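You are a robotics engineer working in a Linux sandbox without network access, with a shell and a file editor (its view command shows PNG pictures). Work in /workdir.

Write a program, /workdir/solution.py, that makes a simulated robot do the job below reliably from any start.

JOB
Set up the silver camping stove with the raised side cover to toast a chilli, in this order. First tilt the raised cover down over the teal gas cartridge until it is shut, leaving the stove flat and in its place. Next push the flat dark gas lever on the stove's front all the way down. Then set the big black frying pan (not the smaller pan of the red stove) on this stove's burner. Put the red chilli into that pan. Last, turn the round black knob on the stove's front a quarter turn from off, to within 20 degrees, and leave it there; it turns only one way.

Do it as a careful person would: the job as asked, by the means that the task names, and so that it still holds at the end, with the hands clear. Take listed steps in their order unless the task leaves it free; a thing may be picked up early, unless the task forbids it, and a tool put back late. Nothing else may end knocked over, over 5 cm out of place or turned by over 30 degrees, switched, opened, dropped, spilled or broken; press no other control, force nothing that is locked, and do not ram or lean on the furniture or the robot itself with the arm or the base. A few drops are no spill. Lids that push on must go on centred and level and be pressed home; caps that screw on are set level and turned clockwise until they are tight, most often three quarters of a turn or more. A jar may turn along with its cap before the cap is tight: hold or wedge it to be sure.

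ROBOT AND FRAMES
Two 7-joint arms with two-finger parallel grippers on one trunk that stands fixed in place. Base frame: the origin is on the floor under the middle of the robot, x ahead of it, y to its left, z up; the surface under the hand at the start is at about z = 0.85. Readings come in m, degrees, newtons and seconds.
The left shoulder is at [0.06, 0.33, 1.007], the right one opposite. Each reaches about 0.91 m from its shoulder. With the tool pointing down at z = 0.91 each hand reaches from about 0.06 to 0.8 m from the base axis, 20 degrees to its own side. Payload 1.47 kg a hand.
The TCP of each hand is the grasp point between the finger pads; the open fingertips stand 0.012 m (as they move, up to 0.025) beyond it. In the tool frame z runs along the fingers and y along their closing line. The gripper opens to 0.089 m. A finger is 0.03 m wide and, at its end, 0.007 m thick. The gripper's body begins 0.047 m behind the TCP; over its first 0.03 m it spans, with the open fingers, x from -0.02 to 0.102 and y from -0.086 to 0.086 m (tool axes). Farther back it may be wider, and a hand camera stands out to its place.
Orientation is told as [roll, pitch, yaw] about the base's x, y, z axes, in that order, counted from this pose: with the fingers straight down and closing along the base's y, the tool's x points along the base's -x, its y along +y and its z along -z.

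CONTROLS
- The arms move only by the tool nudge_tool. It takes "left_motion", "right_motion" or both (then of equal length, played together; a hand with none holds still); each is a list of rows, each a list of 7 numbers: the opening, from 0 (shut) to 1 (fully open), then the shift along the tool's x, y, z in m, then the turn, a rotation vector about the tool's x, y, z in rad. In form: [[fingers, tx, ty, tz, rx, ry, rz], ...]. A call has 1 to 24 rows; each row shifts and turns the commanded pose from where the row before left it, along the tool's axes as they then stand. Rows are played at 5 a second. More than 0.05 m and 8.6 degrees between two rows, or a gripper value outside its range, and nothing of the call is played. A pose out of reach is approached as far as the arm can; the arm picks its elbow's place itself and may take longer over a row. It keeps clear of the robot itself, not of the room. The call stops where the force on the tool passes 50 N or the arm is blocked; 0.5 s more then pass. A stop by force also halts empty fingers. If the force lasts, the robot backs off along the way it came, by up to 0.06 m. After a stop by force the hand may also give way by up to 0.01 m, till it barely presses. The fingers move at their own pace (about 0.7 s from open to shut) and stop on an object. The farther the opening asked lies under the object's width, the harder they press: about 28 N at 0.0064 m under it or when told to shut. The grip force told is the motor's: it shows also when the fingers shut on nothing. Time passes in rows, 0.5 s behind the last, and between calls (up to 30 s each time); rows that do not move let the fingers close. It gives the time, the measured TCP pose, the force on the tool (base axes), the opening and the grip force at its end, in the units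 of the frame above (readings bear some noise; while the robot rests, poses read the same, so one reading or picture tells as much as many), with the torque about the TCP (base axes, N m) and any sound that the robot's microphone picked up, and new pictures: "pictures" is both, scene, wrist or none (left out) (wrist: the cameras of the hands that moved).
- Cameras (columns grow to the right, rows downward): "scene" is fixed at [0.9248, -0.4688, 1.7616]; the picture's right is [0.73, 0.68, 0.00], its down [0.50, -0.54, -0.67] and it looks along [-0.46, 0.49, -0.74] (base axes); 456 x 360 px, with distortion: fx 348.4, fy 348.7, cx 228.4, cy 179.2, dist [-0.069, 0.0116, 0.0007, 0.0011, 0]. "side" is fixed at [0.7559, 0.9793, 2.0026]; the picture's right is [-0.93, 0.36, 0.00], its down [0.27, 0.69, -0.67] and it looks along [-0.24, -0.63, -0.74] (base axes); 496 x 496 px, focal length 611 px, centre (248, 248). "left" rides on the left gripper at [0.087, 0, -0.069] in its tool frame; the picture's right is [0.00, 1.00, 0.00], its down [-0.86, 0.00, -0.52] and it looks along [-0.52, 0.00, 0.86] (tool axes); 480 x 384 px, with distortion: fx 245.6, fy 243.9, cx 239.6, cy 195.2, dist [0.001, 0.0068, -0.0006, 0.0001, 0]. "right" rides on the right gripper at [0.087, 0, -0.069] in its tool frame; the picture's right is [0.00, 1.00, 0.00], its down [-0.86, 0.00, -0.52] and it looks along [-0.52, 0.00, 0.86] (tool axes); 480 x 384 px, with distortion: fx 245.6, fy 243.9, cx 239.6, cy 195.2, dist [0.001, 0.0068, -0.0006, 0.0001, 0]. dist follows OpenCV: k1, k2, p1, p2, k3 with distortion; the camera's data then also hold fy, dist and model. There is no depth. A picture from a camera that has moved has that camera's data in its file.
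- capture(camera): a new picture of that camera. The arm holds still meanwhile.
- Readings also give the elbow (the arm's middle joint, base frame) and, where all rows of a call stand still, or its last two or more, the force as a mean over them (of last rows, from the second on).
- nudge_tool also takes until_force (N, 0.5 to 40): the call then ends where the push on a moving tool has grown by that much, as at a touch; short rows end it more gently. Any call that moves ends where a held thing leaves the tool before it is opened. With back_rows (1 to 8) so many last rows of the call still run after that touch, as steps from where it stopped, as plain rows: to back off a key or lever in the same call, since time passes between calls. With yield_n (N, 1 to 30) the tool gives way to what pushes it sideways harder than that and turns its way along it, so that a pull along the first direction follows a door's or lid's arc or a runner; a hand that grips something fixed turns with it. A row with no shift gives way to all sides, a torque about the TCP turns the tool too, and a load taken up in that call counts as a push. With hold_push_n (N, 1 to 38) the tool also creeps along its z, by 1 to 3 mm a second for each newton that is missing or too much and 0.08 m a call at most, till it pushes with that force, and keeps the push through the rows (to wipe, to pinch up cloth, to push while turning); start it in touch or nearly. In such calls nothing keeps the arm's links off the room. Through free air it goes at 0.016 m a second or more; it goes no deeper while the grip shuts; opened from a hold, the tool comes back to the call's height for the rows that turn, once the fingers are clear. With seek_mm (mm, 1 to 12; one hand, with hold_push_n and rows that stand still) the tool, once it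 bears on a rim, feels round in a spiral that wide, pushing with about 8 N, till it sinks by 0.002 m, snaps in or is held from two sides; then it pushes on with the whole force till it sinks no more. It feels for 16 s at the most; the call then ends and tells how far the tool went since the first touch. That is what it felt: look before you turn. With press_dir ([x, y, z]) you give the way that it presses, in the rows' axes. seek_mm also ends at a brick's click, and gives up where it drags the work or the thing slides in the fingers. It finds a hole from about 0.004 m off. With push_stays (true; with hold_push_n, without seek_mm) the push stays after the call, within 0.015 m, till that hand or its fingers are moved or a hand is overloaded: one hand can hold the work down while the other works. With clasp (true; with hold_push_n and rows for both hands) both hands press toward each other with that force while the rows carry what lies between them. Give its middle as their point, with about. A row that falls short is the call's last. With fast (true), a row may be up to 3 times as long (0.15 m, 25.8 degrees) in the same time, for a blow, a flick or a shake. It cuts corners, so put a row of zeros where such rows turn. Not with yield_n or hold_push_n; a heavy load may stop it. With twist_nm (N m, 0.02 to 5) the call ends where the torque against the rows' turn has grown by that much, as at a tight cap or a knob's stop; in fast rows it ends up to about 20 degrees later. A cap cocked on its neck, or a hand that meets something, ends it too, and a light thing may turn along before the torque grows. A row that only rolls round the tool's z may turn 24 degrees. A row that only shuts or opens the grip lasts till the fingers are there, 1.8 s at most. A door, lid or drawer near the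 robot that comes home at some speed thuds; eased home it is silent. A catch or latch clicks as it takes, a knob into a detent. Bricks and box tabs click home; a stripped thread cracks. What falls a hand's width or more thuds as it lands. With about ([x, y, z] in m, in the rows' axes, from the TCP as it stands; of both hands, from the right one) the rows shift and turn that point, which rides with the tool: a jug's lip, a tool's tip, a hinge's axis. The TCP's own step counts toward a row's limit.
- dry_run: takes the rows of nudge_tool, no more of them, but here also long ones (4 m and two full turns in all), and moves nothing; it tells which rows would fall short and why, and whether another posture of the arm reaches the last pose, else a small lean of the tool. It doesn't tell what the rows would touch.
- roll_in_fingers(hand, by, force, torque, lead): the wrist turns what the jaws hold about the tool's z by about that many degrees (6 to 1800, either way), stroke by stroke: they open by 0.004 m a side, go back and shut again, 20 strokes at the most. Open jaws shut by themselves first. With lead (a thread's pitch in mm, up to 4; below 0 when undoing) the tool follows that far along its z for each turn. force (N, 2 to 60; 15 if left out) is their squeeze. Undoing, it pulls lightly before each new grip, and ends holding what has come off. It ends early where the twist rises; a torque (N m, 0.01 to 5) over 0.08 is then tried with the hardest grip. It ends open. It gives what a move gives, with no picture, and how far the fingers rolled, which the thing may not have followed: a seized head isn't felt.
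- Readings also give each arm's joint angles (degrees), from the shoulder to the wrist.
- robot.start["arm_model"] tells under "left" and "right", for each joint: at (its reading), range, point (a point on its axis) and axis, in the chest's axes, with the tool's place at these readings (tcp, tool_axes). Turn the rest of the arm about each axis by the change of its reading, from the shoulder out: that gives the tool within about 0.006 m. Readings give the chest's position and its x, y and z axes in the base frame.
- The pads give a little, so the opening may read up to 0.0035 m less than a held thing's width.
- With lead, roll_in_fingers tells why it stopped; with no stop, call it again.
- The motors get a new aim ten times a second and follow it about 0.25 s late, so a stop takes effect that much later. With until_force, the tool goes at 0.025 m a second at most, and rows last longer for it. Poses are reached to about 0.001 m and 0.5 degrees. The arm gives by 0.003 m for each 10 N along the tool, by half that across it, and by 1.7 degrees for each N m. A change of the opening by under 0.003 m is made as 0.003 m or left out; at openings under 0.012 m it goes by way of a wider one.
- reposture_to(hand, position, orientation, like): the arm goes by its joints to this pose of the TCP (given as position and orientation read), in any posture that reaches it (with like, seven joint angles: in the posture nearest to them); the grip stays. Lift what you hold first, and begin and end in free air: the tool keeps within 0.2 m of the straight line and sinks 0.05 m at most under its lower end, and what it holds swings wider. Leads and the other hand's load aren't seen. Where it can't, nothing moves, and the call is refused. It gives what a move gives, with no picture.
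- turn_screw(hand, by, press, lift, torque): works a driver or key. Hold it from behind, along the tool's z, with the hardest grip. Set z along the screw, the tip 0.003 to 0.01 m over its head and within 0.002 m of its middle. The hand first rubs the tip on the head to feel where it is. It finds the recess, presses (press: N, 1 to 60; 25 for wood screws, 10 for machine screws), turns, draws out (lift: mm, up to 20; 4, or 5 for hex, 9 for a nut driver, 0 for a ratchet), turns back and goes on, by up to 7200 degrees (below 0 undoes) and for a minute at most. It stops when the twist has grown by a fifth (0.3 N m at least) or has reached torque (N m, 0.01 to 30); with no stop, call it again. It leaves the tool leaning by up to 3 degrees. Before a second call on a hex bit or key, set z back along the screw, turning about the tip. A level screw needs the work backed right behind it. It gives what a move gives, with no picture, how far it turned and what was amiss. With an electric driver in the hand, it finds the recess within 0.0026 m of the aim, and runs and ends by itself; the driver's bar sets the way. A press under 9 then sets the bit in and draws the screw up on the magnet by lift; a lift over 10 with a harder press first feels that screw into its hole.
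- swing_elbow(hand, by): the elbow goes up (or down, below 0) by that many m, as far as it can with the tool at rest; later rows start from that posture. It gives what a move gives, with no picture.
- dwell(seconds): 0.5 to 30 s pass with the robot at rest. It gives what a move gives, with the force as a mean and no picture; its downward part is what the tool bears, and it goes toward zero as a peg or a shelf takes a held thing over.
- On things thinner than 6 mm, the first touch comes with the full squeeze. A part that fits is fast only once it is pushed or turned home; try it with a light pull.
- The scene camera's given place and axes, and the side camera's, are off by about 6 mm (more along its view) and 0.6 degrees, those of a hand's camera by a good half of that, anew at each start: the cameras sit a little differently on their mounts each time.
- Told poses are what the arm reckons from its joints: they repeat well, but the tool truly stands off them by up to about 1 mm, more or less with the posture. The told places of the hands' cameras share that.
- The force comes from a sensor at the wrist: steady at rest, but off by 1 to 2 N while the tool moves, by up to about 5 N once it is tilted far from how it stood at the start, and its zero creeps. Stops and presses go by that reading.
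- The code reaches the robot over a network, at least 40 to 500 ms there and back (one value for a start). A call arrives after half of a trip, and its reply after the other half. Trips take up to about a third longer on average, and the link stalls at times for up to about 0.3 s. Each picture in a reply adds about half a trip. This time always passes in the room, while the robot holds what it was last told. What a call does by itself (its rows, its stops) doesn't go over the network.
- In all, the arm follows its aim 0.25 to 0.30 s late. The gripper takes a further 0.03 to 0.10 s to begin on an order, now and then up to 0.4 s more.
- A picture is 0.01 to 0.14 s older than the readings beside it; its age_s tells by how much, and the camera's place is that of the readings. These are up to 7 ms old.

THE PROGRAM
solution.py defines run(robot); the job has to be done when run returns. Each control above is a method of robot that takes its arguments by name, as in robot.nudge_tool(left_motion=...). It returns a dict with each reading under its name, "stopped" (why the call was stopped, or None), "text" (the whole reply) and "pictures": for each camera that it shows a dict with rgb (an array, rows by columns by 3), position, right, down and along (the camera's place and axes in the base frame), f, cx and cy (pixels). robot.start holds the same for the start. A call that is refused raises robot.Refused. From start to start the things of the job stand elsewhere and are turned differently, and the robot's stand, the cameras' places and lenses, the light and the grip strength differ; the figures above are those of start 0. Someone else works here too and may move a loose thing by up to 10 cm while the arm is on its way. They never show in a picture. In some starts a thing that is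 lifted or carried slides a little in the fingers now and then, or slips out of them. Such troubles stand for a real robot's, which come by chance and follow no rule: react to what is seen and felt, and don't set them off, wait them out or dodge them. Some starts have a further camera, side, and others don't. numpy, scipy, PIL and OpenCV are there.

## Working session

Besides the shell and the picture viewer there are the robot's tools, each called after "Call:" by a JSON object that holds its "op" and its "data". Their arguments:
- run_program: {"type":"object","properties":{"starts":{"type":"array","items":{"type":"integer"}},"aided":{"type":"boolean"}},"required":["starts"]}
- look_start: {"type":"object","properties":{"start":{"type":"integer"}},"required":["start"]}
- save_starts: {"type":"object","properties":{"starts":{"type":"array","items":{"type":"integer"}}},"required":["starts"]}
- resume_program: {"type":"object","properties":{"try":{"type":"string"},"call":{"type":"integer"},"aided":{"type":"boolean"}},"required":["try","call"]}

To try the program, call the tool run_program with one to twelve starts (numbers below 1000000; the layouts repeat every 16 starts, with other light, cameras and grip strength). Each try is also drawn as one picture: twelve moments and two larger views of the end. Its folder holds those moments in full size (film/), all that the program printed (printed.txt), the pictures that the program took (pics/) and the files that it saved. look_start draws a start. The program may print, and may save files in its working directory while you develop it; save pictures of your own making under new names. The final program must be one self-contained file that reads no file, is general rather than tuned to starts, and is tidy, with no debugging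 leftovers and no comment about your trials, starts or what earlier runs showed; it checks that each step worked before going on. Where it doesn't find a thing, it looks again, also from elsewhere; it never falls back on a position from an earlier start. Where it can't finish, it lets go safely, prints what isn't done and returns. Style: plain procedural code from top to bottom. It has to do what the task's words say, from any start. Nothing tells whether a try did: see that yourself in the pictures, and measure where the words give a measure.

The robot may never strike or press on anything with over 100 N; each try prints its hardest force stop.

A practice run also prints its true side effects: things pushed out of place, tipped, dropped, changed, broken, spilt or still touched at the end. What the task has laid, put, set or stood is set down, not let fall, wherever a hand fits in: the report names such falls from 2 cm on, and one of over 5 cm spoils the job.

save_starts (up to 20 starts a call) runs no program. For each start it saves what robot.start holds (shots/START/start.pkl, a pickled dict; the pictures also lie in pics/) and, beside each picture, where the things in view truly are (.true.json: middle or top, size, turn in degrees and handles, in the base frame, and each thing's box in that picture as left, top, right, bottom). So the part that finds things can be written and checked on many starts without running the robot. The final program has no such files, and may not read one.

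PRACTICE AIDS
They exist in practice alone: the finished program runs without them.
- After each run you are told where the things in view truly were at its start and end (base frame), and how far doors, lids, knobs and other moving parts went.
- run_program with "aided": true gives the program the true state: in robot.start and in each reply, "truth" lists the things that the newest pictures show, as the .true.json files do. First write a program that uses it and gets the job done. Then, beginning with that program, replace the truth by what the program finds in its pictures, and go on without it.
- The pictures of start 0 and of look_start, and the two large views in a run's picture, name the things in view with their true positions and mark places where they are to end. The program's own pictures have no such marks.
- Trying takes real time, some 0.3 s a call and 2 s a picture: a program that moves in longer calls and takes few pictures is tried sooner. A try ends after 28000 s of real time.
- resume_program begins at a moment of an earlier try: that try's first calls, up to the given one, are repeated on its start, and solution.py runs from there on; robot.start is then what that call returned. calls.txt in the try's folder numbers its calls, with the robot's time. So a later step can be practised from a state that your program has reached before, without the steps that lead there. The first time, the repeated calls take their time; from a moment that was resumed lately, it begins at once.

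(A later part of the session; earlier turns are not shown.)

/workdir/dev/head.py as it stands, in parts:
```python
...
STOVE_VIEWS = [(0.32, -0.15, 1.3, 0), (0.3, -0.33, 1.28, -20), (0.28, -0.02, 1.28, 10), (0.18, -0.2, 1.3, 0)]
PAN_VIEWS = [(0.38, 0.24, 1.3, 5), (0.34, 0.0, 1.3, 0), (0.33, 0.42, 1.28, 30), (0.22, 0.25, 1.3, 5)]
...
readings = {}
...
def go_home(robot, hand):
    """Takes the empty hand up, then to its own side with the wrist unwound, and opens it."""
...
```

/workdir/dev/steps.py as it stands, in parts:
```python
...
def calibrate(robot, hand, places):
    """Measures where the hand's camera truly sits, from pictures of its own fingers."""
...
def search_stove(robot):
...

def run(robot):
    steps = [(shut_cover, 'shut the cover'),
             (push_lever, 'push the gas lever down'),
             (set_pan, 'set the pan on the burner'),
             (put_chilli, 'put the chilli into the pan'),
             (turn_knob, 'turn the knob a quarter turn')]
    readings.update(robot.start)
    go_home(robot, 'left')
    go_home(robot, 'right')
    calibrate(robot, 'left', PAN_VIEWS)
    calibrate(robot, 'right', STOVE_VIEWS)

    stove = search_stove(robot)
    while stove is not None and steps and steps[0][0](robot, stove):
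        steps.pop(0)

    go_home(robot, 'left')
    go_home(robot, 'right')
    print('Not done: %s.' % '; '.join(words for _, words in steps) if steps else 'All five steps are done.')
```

Call:
{"op": "run_program", "data": {"starts": [1,2,4,5,7,12], "aided": true}}

```text
start 1: the program ran to its end; ended at 132 s after 86 calls; force stops 0; side effects: none; picture: runs/022_start1/film.png
truly, at the start (base frame, m): silver stove cartridge cover middle [0.562, -0.266, 0.96], turned to 70.0 degrees (shut 0.0, open 110.0); silver stove gas lever middle [0.417, -0.146, 0.898], slid to 0.0 (shut 0.0, open 0.022); frying pan middle [0.485, 0.25, 0.884], turned 180.0 degrees; silver stove ring top [0.565, -0.058, 0.931], turned 180.0 degrees; chilli middle [0.759, 0.435, 0.86], turned -148.0 degrees; silver stove knob middle [0.42, -0.213, 0.885], turned to 0.0 degrees (shut 0.0, open 140.0); silver stove middle [0.565, -0.093, 0.894], turned 180.0 degrees; silver stove gas valve middle [0.463, -0.213, 0.895], slid to 0.0 (shut 0.0, open 0.011); gas cartridge middle [0.565, -0.213, 0.902], turned 7.0 degrees
truly, at the end (base frame, m): silver stove cartridge cover middle [0.562, -0.215, 0.934], turned to -0.0 degrees (shut 0.0, open 110.0); silver stove gas lever middle [0.417, -0.146, 0.876], slid to 0.022 (shut 0.0, open 0.022); frying pan middle [0.482, -0.064, 0.965], turned -176.0 degrees; silver stove ring top [0.565, -0.058, 0.931], turned 180.0 degrees; chilli middle [0.759, 0.435, 0.86], turned -148.0 degrees; silver stove knob middle [0.42, -0.213, 0.885], turned to 0.0 degrees (shut 0.0, open 140.0); silver stove middle [0.565, -0.093, 0.894], turned 180.0 degrees; silver stove gas valve middle [0.474, -0.213, 0.895], slid to 0.011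 (shut 0.0, open 0.011); gas cartridge middle [0.566, -0.213, 0.902], turned 52.0 degrees; wooden spoon middle [0.43, 0.5, 0.858], turned -85.0 degrees; silver stove cartridge clamp middle [0.658, -0.213, 0.908], slid to 0.0122 (shut 0.0, open 0.012); lemongrass stalk middle [0.569, -0.479, 0.858], turned 167.0 degrees
truly, parts that move: silver stove cartridge cover turns from 0 (shut) to 110 (open) degrees: 70 at the start, -0 to 70 on the way, -0 at the end; silver stove gas lever slides from 0 (shut) to 22 (open) mm: 0 at the start, 0 to 22 on the way, 22 at the end; silver stove knob turns from 0 (shut) to 140 (open) degrees: 0 at the start, 0 to 0 on the way, 0 at the end; silver stove gas valve slides from 0 (shut) to 11 (open) mm: 0 at the start, 0 to 11 on the way, 11 at the end; silver stove cartridge clamp slides from 0 (shut) to 12 (open) mm: 0 at the start, 0 to 12.2 on the way, 12.2 at the end
offset (0.035, 0)
move_pan False
move_pan True
Not done: put the chilli into the pan; turn the knob a quarter turn.

start 2: the program ran to its end; ended at 124 s after 86 calls; force stops 0; side effects: none; picture: runs/022_start2/film.png
truly, at the start (base frame, m): silver stove cartridge cover middle [0.477, -0.219, 0.96], turned to 70.1 degrees (shut 0.0, open 110.0); silver stove gas lever middle [0.323, -0.11, 0.898], slid to 0.0 (shut 0.0, open 0.022); frying pan middle [0.485, 0.3, 0.884], turned 180.0 degrees; silver stove ring top [0.464, -0.011, 0.931], turned -176.0 degrees; chilli middle [0.783, 0.348, 0.86], turned -16.0 degrees; silver stove knob middle [0.331, -0.176, 0.885], turned to 0.0 degrees (shut 0.0, open 140.0); silver stove middle [0.467, -0.046, 0.894], turned -176.0 degrees; silver stove gas valve middle [0.374, -0.173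, 0.895], slid to 0.0 (shut 0.0, open 0.011); gas cartridge middle [0.476, -0.166, 0.902], turned -5.0 degrees; silver stove cartridge clamp middle [0.581, -0.158, 0.908], slid to 0.0 (shut 0.0, open 0.012)
truly, at the end (base frame, m): silver stove cartridge cover middle [0.473, -0.168, 0.934], turned to -0.0 degrees (shut 0.0, open 110.0); silver stove gas lever middle [0.323, -0.11, 0.876], slid to 0.022 (shut 0.0, open 0.022); frying pan middle [0.378, -0.023, 0.965], turned -173.0 degrees; silver stove ring top [0.464, -0.011, 0.931], turned -176.0 degrees; chilli middle [0.783, 0.348, 0.86], turned -16.0 degrees; silver stove knob middle [0.331, -0.176, 0.885], turned to 0.0 degrees (shut 0.0, open 140.0); silver stove middle [0.467, -0.046, 0.894], turned -176.0 degrees; silver stove gas valve middle [0.385, -0.172, 0.895], slid to 0.011 (shut 0.0, open 0.011); gas cartridge middle [0.476, -0.166, 0.902], turned 59.0 degrees; silver stove cartridge clamp middle [0.569, -0.159, 0.908], slid to 0.0122 (shut 0.0, open 0.012); lemongrass stalk middle [0.569, -0.429, 0.858], turned 167.0 degrees; lemongrass stalk middle [0.579, -0.464, 0.857], turned 172.0 degrees; wooden spoon middle [0.43, 0.55, 0.858], turned -85.0 degrees
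truly, parts that move: silver stove cartridge cover turns from 0 (shut) to 110 (open) degrees: 70.1 at the start, -0 to 70.1 on the way, -0 at the end; silver stove gas lever slides from 0 (shut) to 22 (open) mm: 0 at the start, 0 to 22 on the way, 22 at the end; silver stove knob turns from 0 (shut) to 140 (open) degrees: 0 at the start, 0 to 0 on the way, 0 at the end; silver stove gas valve slides from 0 (shut) to 11 (open) mm: 0 at the start, 0 to 11 on the way, 11 at the end; silver stove cartridge clamp slides from 0 (shut) to 12 (open) mm: 0 at the start, 0 to 12.2 on the way, 12.2 at the end
offset (-0.035, 0.01)
move_pan False
move_pan True
Not done: put the chilli into the pan; turn the knob a quarter turn.

start 4: the program ran to its end; ended at 124 s after 86 calls; force stops 0; side effects: none; picture: runs/022_start4/film.png
truly, at the start (base frame, m): silver stove cartridge cover middle [0.469, -0.261, 0.96], turned to 70.1 degrees (shut 0.0, open 110.0); silver stove gas lever middle [0.342, -0.122, 0.898], slid to 0.0 (shut 0.0, open 0.022); frying pan middle [0.485, 0.25, 0.884], turned 180.0 degrees; silver stove ring top [0.501, -0.056, 0.931], turned 172.0 degrees; chilli middle [0.701, 0.473, 0.86], turned 38.0 degrees; silver stove knob middle [0.335, -0.188, 0.885], turned to 0.0 degrees (shut 0.0, open 140.0); silver stove middle [0.496, -0.09, 0.894], turned 172.0 degrees; silver stove gas valve middle [0.378, -0.195, 0.895], slid to 0.0 (shut 0.0, open 0.011); gas cartridge middle [0.479, -0.209, 0.902], turned -20.0 degrees; silver stove cartridge clamp middle [0.583, -0.224, 0.908], slid to 0.0 (shut 0.0, open 0.012)
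truly, at the end (base frame, m): silver stove cartridge cover middle [0.476, -0.21, 0.934], turned to -0.0 degrees (shut 0.0, open 110.0); silver stove gas lever middle [0.342, -0.122, 0.876], slid to 0.022 (shut 0.0, open 0.022); frying pan middle [0.414, -0.046, 0.965], turned 176.0 degrees; silver stove ring top [0.501, -0.056, 0.931], turned 172.0 degrees; chilli middle [0.701, 0.473, 0.86], turned 38.0 degrees; silver stove knob middle [0.335, -0.188, 0.885], turned to 0.0 degrees (shut 0.0, open 140.0); silver stove middle [0.496, -0.09, 0.894], turned 172.0 degrees; wooden spoon middle [0.43, 0.5, 0.858], turned -85.0 degrees; lemongrass stalk middle [0.569, -0.479, 0.858], turned 167.0 degrees
truly, parts that move: silver stove cartridge cover turns from 0 (shut) to 110 (open) degrees: 70.1 at the start, -0 to 70.1 on the way, -0 at the end; silver stove gas lever slides from 0 (shut) to 22 (open) mm: 0 at the start, 0 to 22 on the way, 22 at the end; silver stove knob turns from 0 (shut) to 140 (open) degrees: 0 at the start, 0 to 0 on the way, 0 at the end; silver stove gas valve slides from 0 (shut) to 11 (open) mm: 0 at the start, 0 to 11 on the way, 11 at the end; silver stove cartridge clamp slides from 0 (shut) to 12 (open) mm: 0 at the start, 0 to 12.2 on the way, 12.2 at the end
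offset (0.01, 0.05)
move_pan False
move_pan True
Not done: put the chilli into the pan; turn the knob a quarter turn.

start 5: the program ran to its end; ended at 122 s after 86 calls; force stops 0; side effects: none; picture: runs/022_start5/film.png
truly, at the start (base frame, m): silver stove cartridge cover middle [0.612, -0.266, 0.96], turned to 70.0 degrees (shut 0.0, open 110.0); silver stove gas lever middle [0.467, -0.146, 0.898], slid to 0.0 (shut 0.0, open 0.022); frying pan middle [0.535, 0.25, 0.884], turned 180.0 degrees; silver stove ring top [0.615, -0.058, 0.931], turned 180.0 degrees; chilli middle [0.791, 0.324, 0.86], turned 101.0 degrees; silver stove knob middle [0.47, -0.213, 0.885], turned to 0.0 degrees (shut 0.0, open 140.0); silver stove middle [0.615, -0.093, 0.894], turned 180.0 degrees; chopping block middle [0.638, -0.705, 0.87], turned 180.0 degrees
truly, at the end (base frame, m): silver stove cartridge cover middle [0.612, -0.215, 0.934], turned to -0.0 degrees (shut 0.0, open 110.0); silver stove gas lever middle [0.467, -0.146, 0.876], slid to 0.022 (shut 0.0, open 0.022); frying pan middle [0.53, -0.061, 0.965], turned -177.0 degrees; silver stove ring top [0.615, -0.058, 0.931], turned 180.0 degrees; chilli middle [0.791, 0.324, 0.86], turned 101.0 degrees; silver stove knob middle [0.47, -0.213, 0.885], turned to 0.0 degrees (shut 0.0, open 140.0); silver stove middle [0.615, -0.093, 0.894], turned 180.0 degrees; silver stove gas valve middle [0.524, -0.213, 0.895], slid to 0.011 (shut 0.0, open 0.011); gas cartridge middle [0.616, -0.213, 0.902], turned 59.0 degrees; wooden spoon middle [0.48, 0.5, 0.858], turned -85.0 degrees
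truly, parts that move: silver stove cartridge cover turns from 0 (shut) to 110 (open) degrees: 70 at the start, -0 to 70 on the way, -0 at the end; silver stove gas lever slides from 0 (shut) to 22 (open) mm: 0 at the start, 0 to 22 on the way, 22 at the end; silver stove knob turns from 0 (shut) to 140 (open) degrees: 0 at the start, 0 to 0 on the way, 0 at the end; silver stove gas valve slides from 0 (shut) to 11 (open) mm: 0 at the start, 0 to 11 on the way, 11 at the end; silver stove cartridge clamp slides from 0 (shut) to 12 (open) mm: 0 at the start, 0 to 12.2 on the way, 12.2 at the end
offset (0, -0.04)
move_pan False
move_pan True
Not done: put the chilli into the pan; turn the knob a quarter turn.

start 7: the program ran to its end; ended at 118 s after 86 calls; force stops 0; side effects: none; picture: runs/022_start7/film.png
truly, at the start (base frame, m): silver stove cartridge cover middle [0.492, -0.266, 0.96], turned to 70.1 degrees (shut 0.0, open 110.0); silver stove gas lever middle [0.351, -0.14, 0.898], slid to 0.0 (shut 0.0, open 0.022); frying pan middle [0.435, 0.25, 0.884], turned 180.0 degrees; silver stove ring top [0.503, -0.058, 0.931], turned 178.0 degrees; chilli middle [0.733, 0.462, 0.86], turned -83.0 degrees; silver stove knob middle [0.351, -0.207, 0.885], turned to 0.0 degrees (shut 0.0, open 140.0); silver stove middle [0.501, -0.093, 0.894], turned 178.0 degrees; chopping block middle [0.538, -0.705, 0.87], turned 180.0 degrees; lemongrass stalk middle [0.529, -0.514, 0.857], turned 172.0 degrees; lemongrass stalk middle [0.519, -0.479, 0.858], turned 167.0 degrees
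truly, at the end (base frame, m): silver stove cartridge cover middle [0.494, -0.214, 0.934], turned to -0.0 degrees (shut 0.0, open 110.0); silver stove gas lever middle [0.351, -0.14, 0.876], slid to 0.022 (shut 0.0, open 0.022); frying pan middle [0.416, -0.059, 0.965], turned -179.0 degrees; silver stove ring top [0.503, -0.058, 0.931], turned 178.0 degrees; chilli middle [0.733, 0.462, 0.86], turned -83.0 degrees; silver stove knob middle [0.351, -0.207, 0.885], turned to 0.0 degrees (shut 0.0, open 140.0); silver stove middle [0.501, -0.093, 0.894], turned 178.0 degrees; silver stove gas valve middle [0.406, -0.209, 0.895], slid to 0.011 (shut 0.0, open 0.011); gas cartridge middle [0.497, -0.213, 0.902], turned 44.0 degrees; silver stove cartridge clamp middle [0.59, -0.217, 0.908], slid to 0.0122 (shut 0.0, open 0.012); lemongrass stalk middle [0.519, -0.479, 0.858], turned 167.0 degrees; wooden spoon middle [0.38, 0.5, 0.858], turned -85.0 degrees; lemongrass stalk middle [0.529, -0.514, 0.857], turned 172.0 degrees
truly, parts that move: silver stove cartridge cover turns from 0 (shut) to 110 (open) degrees: 70.1 at the start, -0 to 70.1 on the way, -0 at the end; silver stove gas lever slides from 0 (shut) to 22 (open) mm: 0 at the start, 0 to 22 on the way, 22 at the end; silver stove knob turns from 0 (shut) to 140 (open) degrees: 0 at the start, 0 to 0 on the way, 0 at the end; silver stove gas valve slides from 0 (shut) to 11 (open) mm: 0 at the start, 0 to 11 on the way, 11 at the end; silver stove cartridge clamp slides from 0 (shut) to 12 (open) mm: 0 at the start, 0 to 12.2 on the way, 12.2 at the end
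offset (0.07, -0.07)
move_pan False
move_pan True
Not done: put the chilli into the pan; turn the knob a quarter turn.

start 12: the program ran to its end; ended at 97 s after 73 calls; force stops 0; side effects: none; picture: runs/022_start12/film.png
truly, at the start (base frame, m): silver stove cartridge cover middle [0.562, -0.316, 0.96], turned to 70.0 degrees (shut 0.0, open 110.0); silver stove gas lever middle [0.417, -0.196, 0.898], slid to 0.0 (shut 0.0, open 0.022); frying pan middle [0.485, 0.2, 0.884], turned 180.0 degrees; silver stove ring top [0.565, -0.108, 0.931], turned 180.0 degrees; chilli middle [0.72, 0.454, 0.86], turned -148.0 degrees; silver stove knob middle [0.42, -0.263, 0.885], turned to 0.0 degrees (shut 0.0, open 140.0); silver stove middle [0.565, -0.143, 0.894], turned 180.0 degrees; silver stove gas valve middle [0.463, -0.263, 0.895], slid to 0.0 (shut 0.0, open 0.011); gas cartridge middle [0.565, -0.263, 0.902], turned 7.0 degrees
truly, at the end (base frame, m): silver stove cartridge cover middle [0.562, -0.265, 0.934], turned to -0.0 degrees (shut 0.0, open 110.0); silver stove gas lever middle [0.417, -0.196, 0.876], slid to 0.022 (shut 0.0, open 0.022); frying pan middle [0.476, -0.112, 0.965], turned -177.0 degrees; silver stove ring top [0.565, -0.108, 0.931], turned 180.0 degrees; chilli middle [0.72, 0.454, 0.86], turned -148.0 degrees; silver stove knob middle [0.42, -0.263, 0.885], turned to 0.0 degrees (shut 0.0, open 140.0); silver stove middle [0.565, -0.143, 0.894], turned 180.0 degrees; silver stove gas valve middle [0.474, -0.263, 0.895], slid to 0.011 (shut 0.0, open 0.011); gas cartridge middle [0.566, -0.263, 0.902], turned 55.0 degrees; wooden spoon middle [0.43, 0.45, 0.858], turned -85.0 degrees; silver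 stove cartridge clamp middle [0.658, -0.263, 0.908], slid to 0.0122 (shut 0.0, open 0.012); tongs middle [0.534, 0.493, 0.865], turned -95.0 degrees
truly, parts that move: silver stove cartridge cover turns from 0 (shut) to 110 (open) degrees: 70 at the start, -0 to 70 on the way, -0 at the end; silver stove gas lever slides from 0 (shut) to 22 (open) mm: 0 at the start, 0 to 22 on the way, 22 at the end; silver stove knob turns from 0 (shut) to 140 (open) degrees: 0 at the start, 0 to 0 on the way, 0 at the end; silver stove gas valve slides from 0 (shut) to 11 (open) mm: 0 at the start, 0 to 11 on the way, 11 at the end; silver stove cartridge clamp slides from 0 (shut) to 12 (open) mm: 0 at the start, 0 to 12.2 on the way, 12.2 at the end
offset (0.011, -0.008)
move_pan True
Not done: put the chilli into the pan; turn the knob a quarter turn.
```

```bash
cd /workdir && python3 - <<'EOF'
s=open('dev/steps.py').read()
a=s.index('def run(robot):')
new='''def run(robot):
    readings.update(robot.start)
    go_home(robot, 'left')
    go_home(robot, 'right')
    calibrate(robot, 'left', PAN_VIEWS)
    calibrate(robot, 'right', STOVE_VIEWS)
    stove = search_stove(robot)

    steps = [(shut_cover, 'shut the cover'),
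             (push_lever, 'push the gas lever down'),
             (set_pan, 'set the pan on the burner'),
             (put_chilli, 'put the chilli into the pan'),
             (turn_knob, 'turn the knob a quarter turn')]
    not_done = []
    for step, words in steps:
        if stove is None or not_done or not step(robot, stove):
            not_done.append(words)

    go_home(robot, 'left')
    go_home(robot, 'right')
    print('Not done: %s.' % '; '.join(not_done) if not_done else 'All five steps are done.')
'''
open('dev/steps.py','w').write(s[:a]+new)
EOF
cat dev/head.py dev/see.py dev/steps.py > /tmp/final.py; awk 'length>120{print FILENAME": "FNR": "length}' /tmp/final.py; python3 -m pyflakes /tmp/final.py 2>&1 | head; python3 - <<'EOF'
import ast,re
src=open('/tmp/final.py').read(); t=ast.parse(src)
names=[n.name for n in t.body if isinstance(n,ast.FunctionDef)]+[x.id for n in t.body if isinstance(n,ast.Assign) for tg in n.targets for x in ast.walk(tg) if isinstance(x,ast.Name)]
print([n for n in names if len(re.findall(r'\b'+n+r'\b',src))<2])
for f in t.body:
    if isinstance(f,ast.FunctionDef):
        st={x.id for x in ast.walk(f) if isinstance(x,ast.Name) and isinstance(x.ctx,ast.Store)}|{a.arg for a in f.args.args}
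        ld={x.id for x in ast.walk(f) if isinstance(x,ast.Name) and isinstance(x.ctx,ast.Load)}
        if st-ld-{'_'}: print(f.name,st-ld)
EOF
cat dev/head.py dev/see.py dev/steps.py dev/tail.py > solution.py
```

```text
python3.13: No module named pyflakes
['run']
```

Call:
{"op": "run_program", "data": {"starts": [50,52,53,54,56,57,59,60,62,63,67,71]}}

```text
start 50: the program ran to its end; ended at 191 s after 145 calls; force stops 0; side effects: none; picture: runs/023_start50/film.png
truly, at the start (base frame, m): silver stove cartridge cover middle [0.477, -0.219, 0.96], turned to 70.1 degrees (shut 0.0, open 110.0); silver stove gas lever middle [0.323, -0.11, 0.898], slid to 0.0 (shut 0.0, open 0.022); frying pan middle [0.485, 0.3, 0.884], turned 180.0 degrees; silver stove ring top [0.464, -0.011, 0.931], turned -176.0 degrees; chilli middle [0.783, 0.348, 0.86], turned -16.0 degrees; silver stove knob middle [0.331, -0.176, 0.885], turned to 0.0 degrees (shut 0.0, open 140.0); silver stove middle [0.467, -0.046, 0.894], turned -176.0 degrees; silver stove gas valve middle [0.374, -0.173, 0.895], slid to 0.0 (shut 0.0, open 0.011); gas cartridge middle [0.476, -0.166, 0.902], turned -5.0 degrees; silver stove cartridge clamp middle [0.581, -0.158, 0.908], slid to 0.0 (shut 0.0, open 0.012)
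truly, at the end (base frame, m): silver stove cartridge cover middle [0.473, -0.168, 0.934], turned to -0.0 degrees (shut 0.0, open 110.0); silver stove gas lever middle [0.323, -0.11, 0.876], slid to 0.022 (shut 0.0, open 0.022); frying pan middle [0.38, -0.021, 0.965], turned -171.0 degrees; silver stove ring top [0.464, -0.011, 0.931], turned -176.0 degrees; chilli middle [0.465, -0.014, 0.945], turned -57.0 degrees; silver stove knob middle [0.331, -0.176, 0.885], turned to 88.7 degrees (shut 0.0, open 140.0); silver stove middle [0.467, -0.046, 0.894], turned -176.0 degrees; silver stove gas valve middle [0.385, -0.172, 0.895], slid to 0.011 (shut 0.0, open 0.011); gas cartridge middle [0.476, -0.166, 0.902], turned 39.0 degrees; silver stove cartridge clamp middle [0.569, -0.159, 0.908], slid to 0.0122 (shut 0.0, open 0.012); lemongrass stalk middle [0.569, -0.429, 0.858], turned 167.0 degrees; lemongrass stalk middle [0.579, -0.464, 0.857], turned 172.0 degrees; wooden spoon middle [0.43, 0.55, 0.858], turned -85.0 degrees
truly, parts that move: silver stove cartridge cover turns from 0 (shut) to 110 (open) degrees: 70.1 at the start, -0 to 70.1 on the way, -0 at the end; silver stove gas lever slides from 0 (shut) to 22 (open) mm: 0 at the start, 0 to 22 on the way, 22 at the end; silver stove knob turns from 0 (shut) to 140 (open) degrees: 0 at the start, 0 to 88.7 on the way, 88.7 at the end; silver stove gas valve slides from 0 (shut) to 11 (open) mm: 0 at the start, 0 to 11 on the way, 11 at the end; silver stove cartridge clamp slides from 0 (shut) to 12 (open) mm: 0 at the start, 0 to 12.2 on the way, 12.2 at the end
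All five steps are done.

start 52: the program ran to its end; ended at 216 s after 128 calls; force stops 0; side effects: none; picture: runs/023_start52/film.png
truly, at the start (base frame, m): silver stove cartridge cover middle [0.469, -0.261, 0.96], turned to 70.1 degrees (shut 0.0, open 110.0); silver stove gas lever middle [0.342, -0.122, 0.898], slid to 0.0 (shut 0.0, open 0.022); frying pan middle [0.485, 0.25, 0.884], turned 180.0 degrees; silver stove ring top [0.501, -0.056, 0.931], turned 172.0 degrees; chilli middle [0.701, 0.473, 0.86], turned 38.0 degrees; silver stove knob middle [0.335, -0.188, 0.885], turned to 0.0 degrees (shut 0.0, open 140.0); silver stove middle [0.496, -0.09, 0.894], turned 172.0 degrees; silver stove gas valve middle [0.378, -0.195, 0.895], slid to 0.0 (shut 0.0, open 0.011); gas cartridge middle [0.479, -0.209, 0.902], turned -20.0 degrees; silver stove cartridge clamp middle [0.583, -0.224, 0.908], slid to 0.0 (shut 0.0, open 0.012)
truly, at the end (base frame, m): silver stove cartridge cover middle [0.476, -0.21, 0.934], turned to -0.0 degrees (shut 0.0, open 110.0); silver stove gas lever middle [0.342, -0.122, 0.876], slid to 0.022 (shut 0.0, open 0.022); frying pan middle [0.416, -0.046, 0.965], turned 175.0 degrees; silver stove ring top [0.501, -0.056, 0.931], turned 172.0 degrees; chilli middle [0.497, -0.057, 0.945], turned -16.0 degrees; silver stove knob middle [0.335, -0.188, 0.885], turned to 90.2 degrees (shut 0.0, open 140.0); silver stove middle [0.496, -0.09, 0.894], turned 172.0 degrees; silver stove gas valve middle [0.389, -0.196, 0.895], slid to 0.011 (shut 0.0, open 0.011); gas cartridge middle [0.479, -0.209, 0.902], turned 73.0 degrees; silver stove cartridge clamp middle [0.571, -0.222, 0.908],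 slid to 0.0122 (shut 0.0, open 0.012); wooden spoon middle [0.43, 0.5, 0.858], turned -85.0 degrees; lemongrass stalk middle [0.569, -0.479, 0.858], turned 167.0 degrees
truly, parts that move: silver stove cartridge cover turns from 0 (shut) to 110 (open) degrees: 70.1 at the start, -0 to 70.1 on the way, -0 at the end; silver stove gas lever slides from 0 (shut) to 22 (open) mm: 0 at the start, 0 to 22 on the way, 22 at the end; silver stove knob turns from 0 (shut) to 140 (open) degrees: 0 at the start, 0 to 90.2 on the way, 90.2 at the end; silver stove gas valve slides from 0 (shut) to 11 (open) mm: 0 at the start, 0 to 11 on the way, 11 at the end; silver stove cartridge clamp slides from 0 (shut) to 12 (open) mm: 0 at the start, 0 to 12.2 on the way, 12.2 at the end
All five steps are done.

start 53: the program ran to its end; ended at 191 s after 139 calls; force stops 0; side effects: none; picture: runs/023_start53/film.png
truly, at the start (base frame, m): silver stove cartridge cover middle [0.612, -0.266, 0.96], turned to 70.0 degrees (shut 0.0, open 110.0); silver stove gas lever middle [0.467, -0.146, 0.898], slid to 0.0 (shut 0.0, open 0.022); frying pan middle [0.535, 0.25, 0.884], turned 180.0 degrees; silver stove ring top [0.615, -0.058, 0.931], turned 180.0 degrees; chilli middle [0.791, 0.324, 0.86], turned 101.0 degrees; silver stove knob middle [0.47, -0.213, 0.885], turned to 0.0 degrees (shut 0.0, open 140.0); silver stove middle [0.615, -0.093, 0.894], turned 180.0 degrees; silver stove gas valve middle [0.513, -0.213, 0.895], slid to 0.0 (shut 0.0, open 0.011); chopping block middle [0.638, -0.705, 0.87], turned 180.0 degrees
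truly, at the end (base frame, m): silver stove cartridge cover middle [0.612, -0.215, 0.934], turned to -0.0 degrees (shut 0.0, open 110.0); silver stove gas lever middle [0.467, -0.146, 0.876], slid to 0.022 (shut 0.0, open 0.022); frying pan middle [0.529, -0.064, 0.965], turned -176.0 degrees; silver stove ring top [0.615, -0.058, 0.931], turned 180.0 degrees; chilli middle [0.605, -0.062, 0.942], turned 71.0 degrees; silver stove knob middle [0.47, -0.213, 0.885], turned to 90.9 degrees (shut 0.0, open 140.0); silver stove middle [0.615, -0.093, 0.894], turned 180.0 degrees; silver stove gas valve middle [0.524, -0.213, 0.895], slid to 0.011 (shut 0.0, open 0.011); gas cartridge middle [0.616, -0.213, 0.902], turned 47.0 degrees; wooden spoon middle [0.48, 0.5, 0.858], turned -85.0 degrees
truly, parts that move: silver stove cartridge cover turns from 0 (shut) to 110 (open) degrees: 70 at the start, -0 to 70 on the way, -0 at the end; silver stove gas lever slides from 0 (shut) to 22 (open) mm: 0 at the start, 0 to 22 on the way, 22 at the end; silver stove knob turns from 0 (shut) to 140 (open) degrees: 0 at the start, 0 to 90.9 on the way, 90.9 at the end; silver stove gas valve slides from 0 (shut) to 11 (open) mm: 0 at the start, 0 to 11 on the way, 11 at the end; silver stove cartridge clamp slides from 0 (shut) to 12 (open) mm: 0 at the start, 0 to 12.2 on the way, 12.2 at the end
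All five steps are done.

start 54: the program ran to its end; ended at 180 s after 143 calls; force stops 0; side effects: none; picture: runs/023_start54/film.png
truly, at the start (base frame, m): silver stove cartridge cover middle [0.562, -0.266, 0.96], turned to 70.0 degrees (shut 0.0, open 110.0); silver stove gas lever middle [0.417, -0.146, 0.898], slid to 0.0 (shut 0.0, open 0.022); frying pan middle [0.485, 0.25, 0.884], turned 180.0 degrees; silver stove ring top [0.565, -0.058, 0.931], turned 180.0 degrees; chilli middle [0.784, 0.422, 0.86], turned 8.0 degrees; silver stove knob middle [0.42, -0.213, 0.885], turned to 0.0 degrees (shut 0.0, open 140.0); silver stove middle [0.565, -0.093, 0.894], turned 180.0 degrees; silver stove gas valve middle [0.463, -0.213, 0.895], slid to 0.0 (shut 0.0, open 0.011); gas cartridge middle [0.565, -0.213, 0.902], turned 7.0 degrees; wooden spoon middle [0.43, 0.5, 0.858], turned -85.0 degrees
truly, at the end (base frame, m): silver stove cartridge cover middle [0.562, -0.215, 0.934], turned to -0.0 degrees (shut 0.0, open 110.0); silver stove gas lever middle [0.417, -0.146, 0.876], slid to 0.022 (shut 0.0, open 0.022); frying pan middle [0.478, -0.062, 0.965], turned -176.0 degrees; silver stove ring top [0.565, -0.058, 0.931], turned 180.0 degrees; chilli middle [0.56, -0.052, 0.942], turned -34.0 degrees; silver stove knob middle [0.42, -0.213, 0.885], turned to 89.3 degrees (shut 0.0, open 140.0); silver stove middle [0.565, -0.093, 0.894], turned 180.0 degrees; silver stove gas valve middle [0.474, -0.213, 0.895], slid to 0.011 (shut 0.0, open 0.011); gas cartridge middle [0.566, -0.213, 0.902], turned 40.0 degrees; wooden spoon middle [0.43, 0.5, 0.858], turned -85.0 degrees; silver stove cartridge clamp middle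 [0.658, -0.213, 0.908], slid to 0.0122 (shut 0.0, open 0.012); lemongrass stalk middle [0.569, -0.479, 0.858], turned 167.0 degrees
truly, parts that move: silver stove cartridge cover turns from 0 (shut) to 110 (open) degrees: 70 at the start, -0 to 70 on the way, -0 at the end; silver stove gas lever slides from 0 (shut) to 22 (open) mm: 0 at the start, 0 to 22 on the way, 22 at the end; silver stove knob turns from 0 (shut) to 140 (open) degrees: 0 at the start, 0 to 89.3 on the way, 89.3 at the end; silver stove gas valve slides from 0 (shut) to 11 (open) mm: 0 at the start, 0 to 11 on the way, 11 at the end; silver stove cartridge clamp slides from 0 (shut) to 12 (open) mm: 0 at the start, 0 to 12.2 on the way, 12.2 at the end
All five steps are done.

start 56: the program ran to its end; ended at 247 s after 130 calls; force stops 0; side effects: none; picture: runs/023_start56/film.png
truly, at the start (base frame, m): silver stove cartridge cover middle [0.562, -0.266, 0.96], turned to 70.0 degrees (shut 0.0, open 110.0); silver stove gas lever middle [0.417, -0.146, 0.898], slid to 0.0 (shut 0.0, open 0.022); frying pan middle [0.485, 0.25, 0.884], turned 180.0 degrees; silver stove ring top [0.565, -0.058, 0.931], turned 180.0 degrees; chilli middle [0.68, 0.526, 0.86], turned -10.0 degrees; silver stove knob middle [0.42, -0.213, 0.885], turned to 0.0 degrees (shut 0.0, open 140.0); silver stove middle [0.565, -0.093, 0.894], turned 180.0 degrees; silver stove gas valve middle [0.463, -0.213, 0.895], slid to 0.0 (shut 0.0, open 0.011); gas cartridge middle [0.565, -0.213, 0.902], turned 7.0 degrees
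truly, at the end (base frame, m): silver stove cartridge cover middle [0.562, -0.215, 0.934], turned to -0.0 degrees (shut 0.0, open 110.0); silver stove gas lever middle [0.417, -0.146, 0.876], slid to 0.022 (shut 0.0, open 0.022); frying pan middle [0.477, -0.063, 0.965], turned -176.0 degrees; silver stove ring top [0.565, -0.058, 0.931], turned 180.0 degrees; chilli middle [0.559, -0.056, 0.942], turned -62.0 degrees; silver stove knob middle [0.42, -0.213, 0.885], turned to 88.3 degrees (shut 0.0, open 140.0); silver stove middle [0.565, -0.093, 0.894], turned 180.0 degrees; silver stove gas valve middle [0.474, -0.213, 0.895], slid to 0.011 (shut 0.0, open 0.011); gas cartridge middle [0.566, -0.213, 0.902], turned 2.0 degrees; wooden spoon middle [0.43, 0.5, 0.858], turned -85.0 degrees; silver stove cartridge clamp middle [0.658, -0.213, 0.908], slid to 0.0122 (shut 0.0, open 0.012); lemongrass stalk middle [0.569, -0.479, 0.858], turned 167.0 degrees
truly, parts that move: silver stove cartridge cover turns from 0 (shut) to 110 (open) degrees: 70 at the start, -0 to 70 on the way, -0 at the end; silver stove gas lever slides from 0 (shut) to 22 (open) mm: 0 at the start, 0 to 22 on the way, 22 at the end; silver stove knob turns from 0 (shut) to 140 (open) degrees: 0 at the start, 0 to 88.3 on the way, 88.3 at the end; silver stove gas valve slides from 0 (shut) to 11 (open) mm: 0 at the start, 0 to 11 on the way, 11 at the end; silver stove cartridge clamp slides from 0 (shut) to 12 (open) mm: 0 at the start, 0 to 12.2 on the way, 12.2 at the end
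All five steps are done.

start 57: the program ran to its end; ended at 187 s after 146 calls; force stops 0; side effects: none; picture: runs/023_start57/film.png
truly, at the start (base frame, m): silver stove cartridge cover middle [0.612, -0.266, 0.96], turned to 70.0 degrees (shut 0.0, open 110.0); silver stove gas lever middle [0.467, -0.146, 0.898], slid to 0.0 (shut 0.0, open 0.022); frying pan middle [0.535, 0.25, 0.884], turned 180.0 degrees; silver stove ring top [0.615, -0.058, 0.931], turned 180.0 degrees; chilli middle [0.794, 0.469, 0.86], turned -58.0 degrees; silver stove knob middle [0.47, -0.213, 0.885], turned to 0.0 degrees (shut 0.0, open 140.0); silver stove middle [0.615, -0.093, 0.894], turned 180.0 degrees; chopping block middle [0.638, -0.705, 0.87], turned 180.0 degrees; lemongrass stalk middle [0.629, -0.514, 0.857], turned 172.0 degrees; lemongrass stalk middle [0.619, -0.479, 0.858], turned 167.0 degrees
truly, at the end (base frame, m): silver stove cartridge cover middle [0.612, -0.215, 0.934], turned to -0.0 degrees (shut 0.0, open 110.0); silver stove gas lever middle [0.467, -0.146, 0.876], slid to 0.022 (shut 0.0, open 0.022); frying pan middle [0.528, -0.065, 0.965], turned -176.0 degrees; silver stove ring top [0.615, -0.058, 0.931], turned 180.0 degrees; chilli middle [0.615, -0.059, 0.942], turned -106.0 degrees; silver stove knob middle [0.47, -0.213, 0.885], turned to 88.9 degrees (shut 0.0, open 140.0); silver stove middle [0.615, -0.093, 0.894], turned 180.0 degrees; silver stove gas valve middle [0.524, -0.213, 0.895], slid to 0.011 (shut 0.0, open 0.011); gas cartridge middle [0.616, -0.213, 0.902], turned 50.0 degrees; wooden spoon middle [0.48, 0.5, 0.858], turned -85.0 degrees
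truly, parts that move: silver stove cartridge cover turns from 0 (shut) to 110 (open) degrees: 70 at the start, -0 to 70 on the way, -0 at the end; silver stove gas lever slides from 0 (shut) to 22 (open) mm: 0 at the start, 0 to 22 on the way, 22 at the end; silver stove knob turns from 0 (shut) to 140 (open) degrees: 0 at the start, 0 to 88.9 on the way, 88.9 at the end; silver stove gas valve slides from 0 (shut) to 11 (open) mm: 0 at the start, 0 to 11 on the way, 11 at the end; silver stove cartridge clamp slides from 0 (shut) to 12 (open) mm: 0 at the start, 0 to 12.2 on the way, 12.2 at the end
All five steps are done.

start 59: the program ran to its end; ended at 256 s after 139 calls; force stops 0; side effects: none; picture: runs/023_start59/film.png
truly, at the start (base frame, m): silver stove cartridge cover middle [0.56, -0.272, 0.96], turned to 70.1 degrees (shut 0.0, open 110.0); silver stove gas lever middle [0.417, -0.15, 0.898], slid to 0.0 (shut 0.0, open 0.022); frying pan middle [0.585, 0.25, 0.884], turned 180.0 degrees; silver stove ring top [0.566, -0.064, 0.931], turned 179.0 degrees; chilli middle [0.779, 0.516, 0.86], turned 179.0 degrees; silver stove knob middle [0.418, -0.217, 0.885], turned to 0.0 degrees (shut 0.0, open 140.0); silver stove middle [0.566, -0.099, 0.894], turned 179.0 degrees; silver stove gas valve middle [0.462, -0.218, 0.895], slid to 0.0 (shut 0.0, open 0.011); gas cartridge middle [0.564, -0.219, 0.902], turned -10.0 degrees; silver stove cartridge clamp middle [0.669, -0.221, 0.908], slid to 0.0 (shut 0.0, open 0.012)
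truly, at the end (base frame, m): silver stove cartridge cover middle [0.561, -0.221, 0.934], turned to -0.0 degrees (shut 0.0, open 110.0); silver stove gas lever middle [0.417, -0.15, 0.876], slid to 0.022 (shut 0.0, open 0.022); frying pan middle [0.48, -0.066, 0.965], turned -178.0 degrees; silver stove ring top [0.566, -0.064, 0.931], turned 179.0 degrees; chilli middle [0.568, -0.064, 0.945], turned 128.0 degrees; silver stove knob middle [0.418, -0.217, 0.885], turned to 89.2 degrees (shut 0.0, open 140.0); silver stove middle [0.566, -0.099, 0.894], turned 179.0 degrees; gas cartridge middle [0.565, -0.219, 0.902], turned 32.0 degrees; silver stove cartridge clamp middle [0.657, -0.221, 0.908], slid to 0.0122 (shut 0.0, open 0.012); wooden spoon middle [0.53, 0.5, 0.858], turned -85.0 degrees
truly, parts that move: silver stove cartridge cover turns from 0 (shut) to 110 (open) degrees: 70.1 at the start, -0 to 70.1 on the way, -0 at the end; silver stove gas lever slides from 0 (shut) to 22 (open) mm: 0 at the start, 0 to 22 on the way, 22 at the end; silver stove knob turns from 0 (shut) to 140 (open) degrees: 0 at the start, 0 to 89.2 on the way, 89.2 at the end; silver stove gas valve slides from 0 (shut) to 11 (open) mm: 0 at the start, 0 to 11 on the way, 11 at the end; silver stove cartridge clamp slides from 0 (shut) to 12 (open) mm: 0 at the start, 0 to 12.2 on the way, 12.2 at the end; silver stove valve pin slides from 0 (shut) to 4 (open) mm: 3.6 at the start, 3.6 to 3.6 on the way, 3.6 at the end
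All five steps are done.

start 60: the program ran to its end; ended at 167 s after 127 calls; force stops 0; side effects: none; picture: runs/023_start60/film.png
truly, at the start (base frame, m): silver stove cartridge cover middle [0.562, -0.316, 0.96], turned to 70.0 degrees (shut 0.0, open 110.0); silver stove gas lever middle [0.417, -0.196, 0.898], slid to 0.0 (shut 0.0, open 0.022); frying pan middle [0.485, 0.2, 0.884], turned 180.0 degrees; silver stove ring top [0.565, -0.108, 0.931], turned 180.0 degrees; chilli middle [0.72, 0.454, 0.86], turned -148.0 degrees; silver stove knob middle [0.42, -0.263, 0.885], turned to 0.0 degrees (shut 0.0, open 140.0); silver stove middle [0.565, -0.143, 0.894], turned 180.0 degrees; chopping block middle [0.588, -0.755, 0.87], turned 180.0 degrees; lemongrass stalk middle [0.579, -0.564, 0.857], turned 172.0 degrees; lemongrass stalk middle [0.569, -0.529, 0.858], turned 167.0 degrees; wooden spoon middle [0.43, 0.45, 0.858], turned -85.0 degrees
truly, at the end (base frame, m): silver stove cartridge cover middle [0.562, -0.265, 0.934], turned to -0.0 degrees (shut 0.0, open 110.0); silver stove gas lever middle [0.417, -0.196, 0.876], slid to 0.022 (shut 0.0, open 0.022); frying pan middle [0.479, -0.112, 0.965], turned -177.0 degrees; silver stove ring top [0.565, -0.108, 0.931], turned 180.0 degrees; chilli middle [0.562, -0.114, 0.942], turned 164.0 degrees; silver stove knob middle [0.42, -0.263, 0.885], turned to 89.6 degrees (shut 0.0, open 140.0); silver stove middle [0.565, -0.143, 0.894], turned 180.0 degrees; silver stove gas valve middle [0.474, -0.263, 0.895], slid to 0.011 (shut 0.0, open 0.011); gas cartridge middle [0.566, -0.263, 0.902], turned 46.0 degrees; wooden spoon middle [0.43, 0.45, 0.858],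 turned -85.0 degrees; silver stove cartridge clamp middle [0.658, -0.263, 0.908], slid to 0.0122 (shut 0.0, open 0.012); tongs middle [0.534, 0.493, 0.865], turned -95.0 degrees
truly, parts that move: silver stove cartridge cover turns from 0 (shut) to 110 (open) degrees: 70 at the start, -0 to 70 on the way, -0 at the end; silver stove gas lever slides from 0 (shut) to 22 (open) mm: 0 at the start, 0 to 22 on the way, 22 at the end; silver stove knob turns from 0 (shut) to 140 (open) degrees: 0 at the start, 0 to 89.6 on the way, 89.6 at the end; silver stove gas valve slides from 0 (shut) to 11 (open) mm: 0 at the start, 0 to 11 on the way, 11 at the end; silver stove cartridge clamp slides from 0 (shut) to 12 (open) mm: 0 at the start, 0 to 12.2 on the way, 12.2 at the end
All five steps are done.

start 62: the program ran to its end; ended at 187 s after 130 calls; force stops 0; side effects: none; picture: runs/023_start62/film.png
truly, at the start (base frame, m): silver stove cartridge cover middle [0.612, -0.316, 0.96], turned to 70.0 degrees (shut 0.0, open 110.0); silver stove gas lever middle [0.467, -0.196, 0.898], slid to 0.0 (shut 0.0, open 0.022); frying pan middle [0.535, 0.2, 0.884], turned 180.0 degrees; silver stove ring top [0.615, -0.108, 0.931], turned 180.0 degrees; chilli middle [0.668, 0.443, 0.86], turned -85.0 degrees; silver stove knob middle [0.47, -0.263, 0.885], turned to 0.0 degrees (shut 0.0, open 140.0); silver stove middle [0.615, -0.143, 0.894], turned 180.0 degrees; silver stove gas valve middle [0.513, -0.263, 0.895], slid to 0.0 (shut 0.0, open 0.011)
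truly, at the end (base frame, m): silver stove cartridge cover middle [0.612, -0.265, 0.934], turned to -0.0 degrees (shut 0.0, open 110.0); silver stove gas lever middle [0.467, -0.196, 0.876], slid to 0.022 (shut 0.0, open 0.022); frying pan middle [0.53, -0.111, 0.965], turned -177.0 degrees; silver stove ring top [0.615, -0.108, 0.931], turned 180.0 degrees; chilli middle [0.621, -0.115, 0.942], turned -132.0 degrees; silver stove knob middle [0.47, -0.263, 0.885], turned to 89.0 degrees (shut 0.0, open 140.0); silver stove middle [0.615, -0.143, 0.894], turned 180.0 degrees; silver stove gas valve middle [0.524, -0.263, 0.895], slid to 0.011 (shut 0.0, open 0.011); wooden spoon middle [0.48, 0.45, 0.858], turned -85.0 degrees; gas cartridge middle [0.616, -0.263, 0.902], turned 12.0 degrees
truly, parts that move: silver stove cartridge cover turns from 0 (shut) to 110 (open) degrees: 70 at the start, -0 to 70 on the way, -0 at the end; silver stove gas lever slides from 0 (shut) to 22 (open) mm: 0 at the start, 0 to 22 on the way, 22 at the end; silver stove knob turns from 0 (shut) to 140 (open) degrees: 0 at the start, 0 to 89 on the way, 89 at the end; silver stove gas valve slides from 0 (shut) to 11 (open) mm: 0 at the start, 0 to 11 on the way, 11 at the end; silver stove cartridge clamp slides from 0 (shut) to 12 (open) mm: 0 at the start, 0 to 12.2 on the way, 12.2 at the end
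All five steps are done.

start 63: the program ran to its end; ended at 198 s after 131 calls; force stops 0; side effects: none; picture: runs/023_start63/film.png
truly, at the start (base frame, m): silver stove cartridge cover middle [0.512, -0.266, 0.96], turned to 70.0 degrees (shut 0.0, open 110.0); silver stove gas lever middle [0.367, -0.146, 0.898], slid to 0.0 (shut 0.0, open 0.022); frying pan middle [0.435, 0.25, 0.884], turned 180.0 degrees; silver stove ring top [0.515, -0.058, 0.931], turned 180.0 degrees; chilli middle [0.712, 0.441, 0.86], turned -76.0 degrees; silver stove knob middle [0.37, -0.213, 0.885], turned to 0.0 degrees (shut 0.0, open 140.0); silver stove middle [0.515, -0.093, 0.894], turned 180.0 degrees; silver stove gas valve middle [0.413, -0.213, 0.895], slid to 0.0 (shut 0.0, open 0.011); gas cartridge middle [0.515, -0.213, 0.902], turned 7.0 degrees; silver stove cartridge clamp middle [0.62, -0.213, 0.908], slid to 0.0 (shut 0.0, open 0.012); garlic clove middle [0.669, 0.102, 0.856], turned -130.0 degrees; pot lid middle [0.758, 0.056, 0.958], turned 180.0 degrees; lidded pot middle [0.758, 0.056, 0.902], turned -140.0 degrees
truly, at the end (base frame, m): silver stove cartridge cover middle [0.512, -0.215, 0.934], turned to -0.0 degrees (shut 0.0, open 110.0); silver stove gas lever middle [0.367, -0.146, 0.876], slid to 0.022 (shut 0.0, open 0.022); frying pan middle [0.427, -0.061, 0.965], turned -176.0 degrees; silver stove ring top [0.515, -0.058, 0.931], turned 180.0 degrees; chilli middle [0.51, -0.057, 0.942], turned -125.0 degrees; silver stove knob middle [0.37, -0.213, 0.885], turned to 89.1 degrees (shut 0.0, open 140.0); silver stove middle [0.515, -0.093, 0.894], turned 180.0 degrees; gas cartridge middle [0.516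, -0.213, 0.902], turned 52.0 degrees; lemongrass stalk middle [0.519, -0.479, 0.858], turned 167.0 degrees; wooden spoon middle [0.38, 0.5, 0.858], turned -85.0 degrees; lemongrass stalk middle [0.529, -0.514, 0.857], turned 172.0 degrees
truly, parts that move: silver stove cartridge cover turns from 0 (shut) to 110 (open) degrees: 70 at the start, -0 to 70 on the way, -0 at the end; silver stove gas lever slides from 0 (shut) to 22 (open) mm: 0 at the start, 0 to 22 on the way, 22 at the end; silver stove knob turns from 0 (shut) to 140 (open) degrees: 0 at the start, 0 to 89.1 on the way, 89.1 at the end; silver stove gas valve slides from 0 (shut) to 11 (open) mm: 0 at the start, 0 to 11 on the way, 11 at the end; silver stove cartridge clamp slides from 0 (shut) to 12 (open) mm: 0 at the start, 0 to 12.2 on the way, 12.2 at the end
All five steps are done.

start 67: the program ran to its end; ended at 198 s after 146 calls; force stops 0; side effects: none; picture: runs/023_start67/film.png
truly, at the start (base frame, m): silver stove cartridge cover middle [0.512, -0.316, 0.96], turned to 70.0 degrees (shut 0.0, open 110.0); silver stove gas lever middle [0.367, -0.196, 0.898], slid to 0.0 (shut 0.0, open 0.022); frying pan middle [0.435, 0.2, 0.884], turned 180.0 degrees; silver stove ring top [0.515, -0.108, 0.931], turned 180.0 degrees; chilli middle [0.587, 0.462, 0.86], turned -140.0 degrees; silver stove knob middle [0.37, -0.263, 0.885], turned to 0.0 degrees (shut 0.0, open 140.0); silver stove middle [0.515, -0.143, 0.894], turned 180.0 degrees; silver stove gas valve middle [0.413, -0.263, 0.895], slid to 0.0 (shut 0.0, open 0.011); gas cartridge middle [0.515, -0.263, 0.902], turned 7.0 degrees; silver stove cartridge clamp middle [0.62, -0.263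, 0.908], slid to 0.0 (shut 0.0, open 0.012)
truly, at the end (base frame, m): silver stove cartridge cover middle [0.512, -0.265, 0.934], turned to -0.0 degrees (shut 0.0, open 110.0); silver stove gas lever middle [0.367, -0.196, 0.876], slid to 0.022 (shut 0.0, open 0.022); frying pan middle [0.43, -0.114, 0.965], turned -176.0 degrees; silver stove ring top [0.515, -0.108, 0.931], turned 180.0 degrees; chilli middle [0.515, -0.106, 0.945], turned 163.0 degrees; silver stove knob middle [0.37, -0.263, 0.885], turned to 90.1 degrees (shut 0.0, open 140.0); silver stove middle [0.515, -0.143, 0.894], turned 180.0 degrees; silver stove gas valve middle [0.424, -0.263, 0.895], slid to 0.011 (shut 0.0, open 0.011); gas cartridge middle [0.516, -0.263, 0.902], turned 40.0 degrees; silver stove cartridge clamp middle [0.608, -0.263, 0.908], slid to 0.0122 (shut 0.0, open 0.012); wooden spoon middle [0.38, 0.45, 0.858], turned -85.0 degrees; tongs middle [0.484, 0.493, 0.865], turned -95.0 degrees; lemongrass stalk middle [0.519, -0.529, 0.858], turned 167.0 degrees
truly, parts that move: silver stove cartridge cover turns from 0 (shut) to 110 (open) degrees: 70 at the start, -0 to 70 on the way, -0 at the end; silver stove gas lever slides from 0 (shut) to 22 (open) mm: 0 at the start, 0 to 22 on the way, 22 at the end; silver stove knob turns from 0 (shut) to 140 (open) degrees: 0 at the start, 0 to 90.1 on the way, 90.1 at the end; silver stove gas valve slides from 0 (shut) to 11 (open) mm: 0 at the start, 0 to 11 on the way, 11 at the end; silver stove cartridge clamp slides from 0 (shut) to 12 (open) mm: 0 at the start, 0 to 12.2 on the way, 12.2 at the end
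All five steps are done.

start 71: the program ran to its end; ended at 371 s after 266 calls; force stops 0; side effects: none; picture: runs/023_start71/film.png
truly, at the start (base frame, m): silver stove cartridge cover middle [0.492, -0.266, 0.96], turned to 70.1 degrees (shut 0.0, open 110.0); silver stove gas lever middle [0.351, -0.14, 0.898], slid to 0.0 (shut 0.0, open 0.022); frying pan middle [0.435, 0.25, 0.884], turned 180.0 degrees; silver stove ring top [0.503, -0.058, 0.931], turned 178.0 degrees; chilli middle [0.733, 0.462, 0.86], turned -83.0 degrees; silver stove knob middle [0.351, -0.207, 0.885], turned to 0.0 degrees (shut 0.0, open 140.0); silver stove middle [0.501, -0.093, 0.894], turned 178.0 degrees; silver stove gas valve middle [0.395, -0.209, 0.895], slid to 0.0 (shut 0.0, open 0.011); gas cartridge middle [0.497, -0.213, 0.902], turned -12.0 degrees; silver stove cartridge clamp middle [0.602, -0.217, 0.908], slid to 0.0 (shut 0.0, open 0.012); garlic clove middle [0.669, 0.102, 0.856], turned -130.0 degrees; pot lid middle [0.758, 0.056, 0.958], turned 180.0 degrees
truly, at the end (base frame, m): silver stove cartridge cover middle [0.494, -0.214, 0.934], turned to -0.0 degrees (shut 0.0, open 110.0); silver stove gas lever middle [0.351, -0.14, 0.876], slid to 0.022 (shut 0.0, open 0.022); frying pan middle [0.416, -0.057, 0.965], turned -179.0 degrees; silver stove ring top [0.503, -0.058, 0.931], turned 178.0 degrees; chilli middle [0.5, -0.053, 0.942], turned -76.0 degrees; silver stove knob middle [0.351, -0.207, 0.885], turned to 93.3 degrees (shut 0.0, open 140.0); silver stove middle [0.501, -0.093, 0.894], turned 178.0 degrees; gas cartridge middle [0.497, -0.213, 0.902], turned 24.0 degrees; silver stove cartridge clamp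 middle [0.59, -0.217, 0.908], slid to 0.0122 (shut 0.0, open 0.012); lemongrass stalk middle [0.519, -0.479, 0.858], turned 167.0 degrees; wooden spoon middle [0.38, 0.5, 0.858], turned -85.0 degrees; lemongrass stalk middle [0.529, -0.514, 0.857], turned 172.0 degrees
truly, parts that move: silver stove cartridge cover turns from 0 (shut) to 110 (open) degrees: 70.1 at the start, -0 to 70.1 on the way, -0 at the end; silver stove gas lever slides from 0 (shut) to 22 (open) mm: 0 at the start, 0 to 22 on the way, 22 at the end; silver stove knob turns from 0 (shut) to 140 (open) degrees: 0 at the start, 0 to 93.3 on the way, 93.3 at the end; silver stove gas valve slides from 0 (shut) to 11 (open) mm: 0 at the start, 0 to 11 on the way, 11 at the end; silver stove cartridge clamp slides from 0 (shut) to 12 (open) mm: 0 at the start, 0 to 12.2 on the way, 12.2 at the end; silver stove valve pin slides from 0 (shut) to 4 (open) mm: 3.6 at the start, 3.6 to 3.6 on the way, 3.6 at the end
All five steps are done.
```

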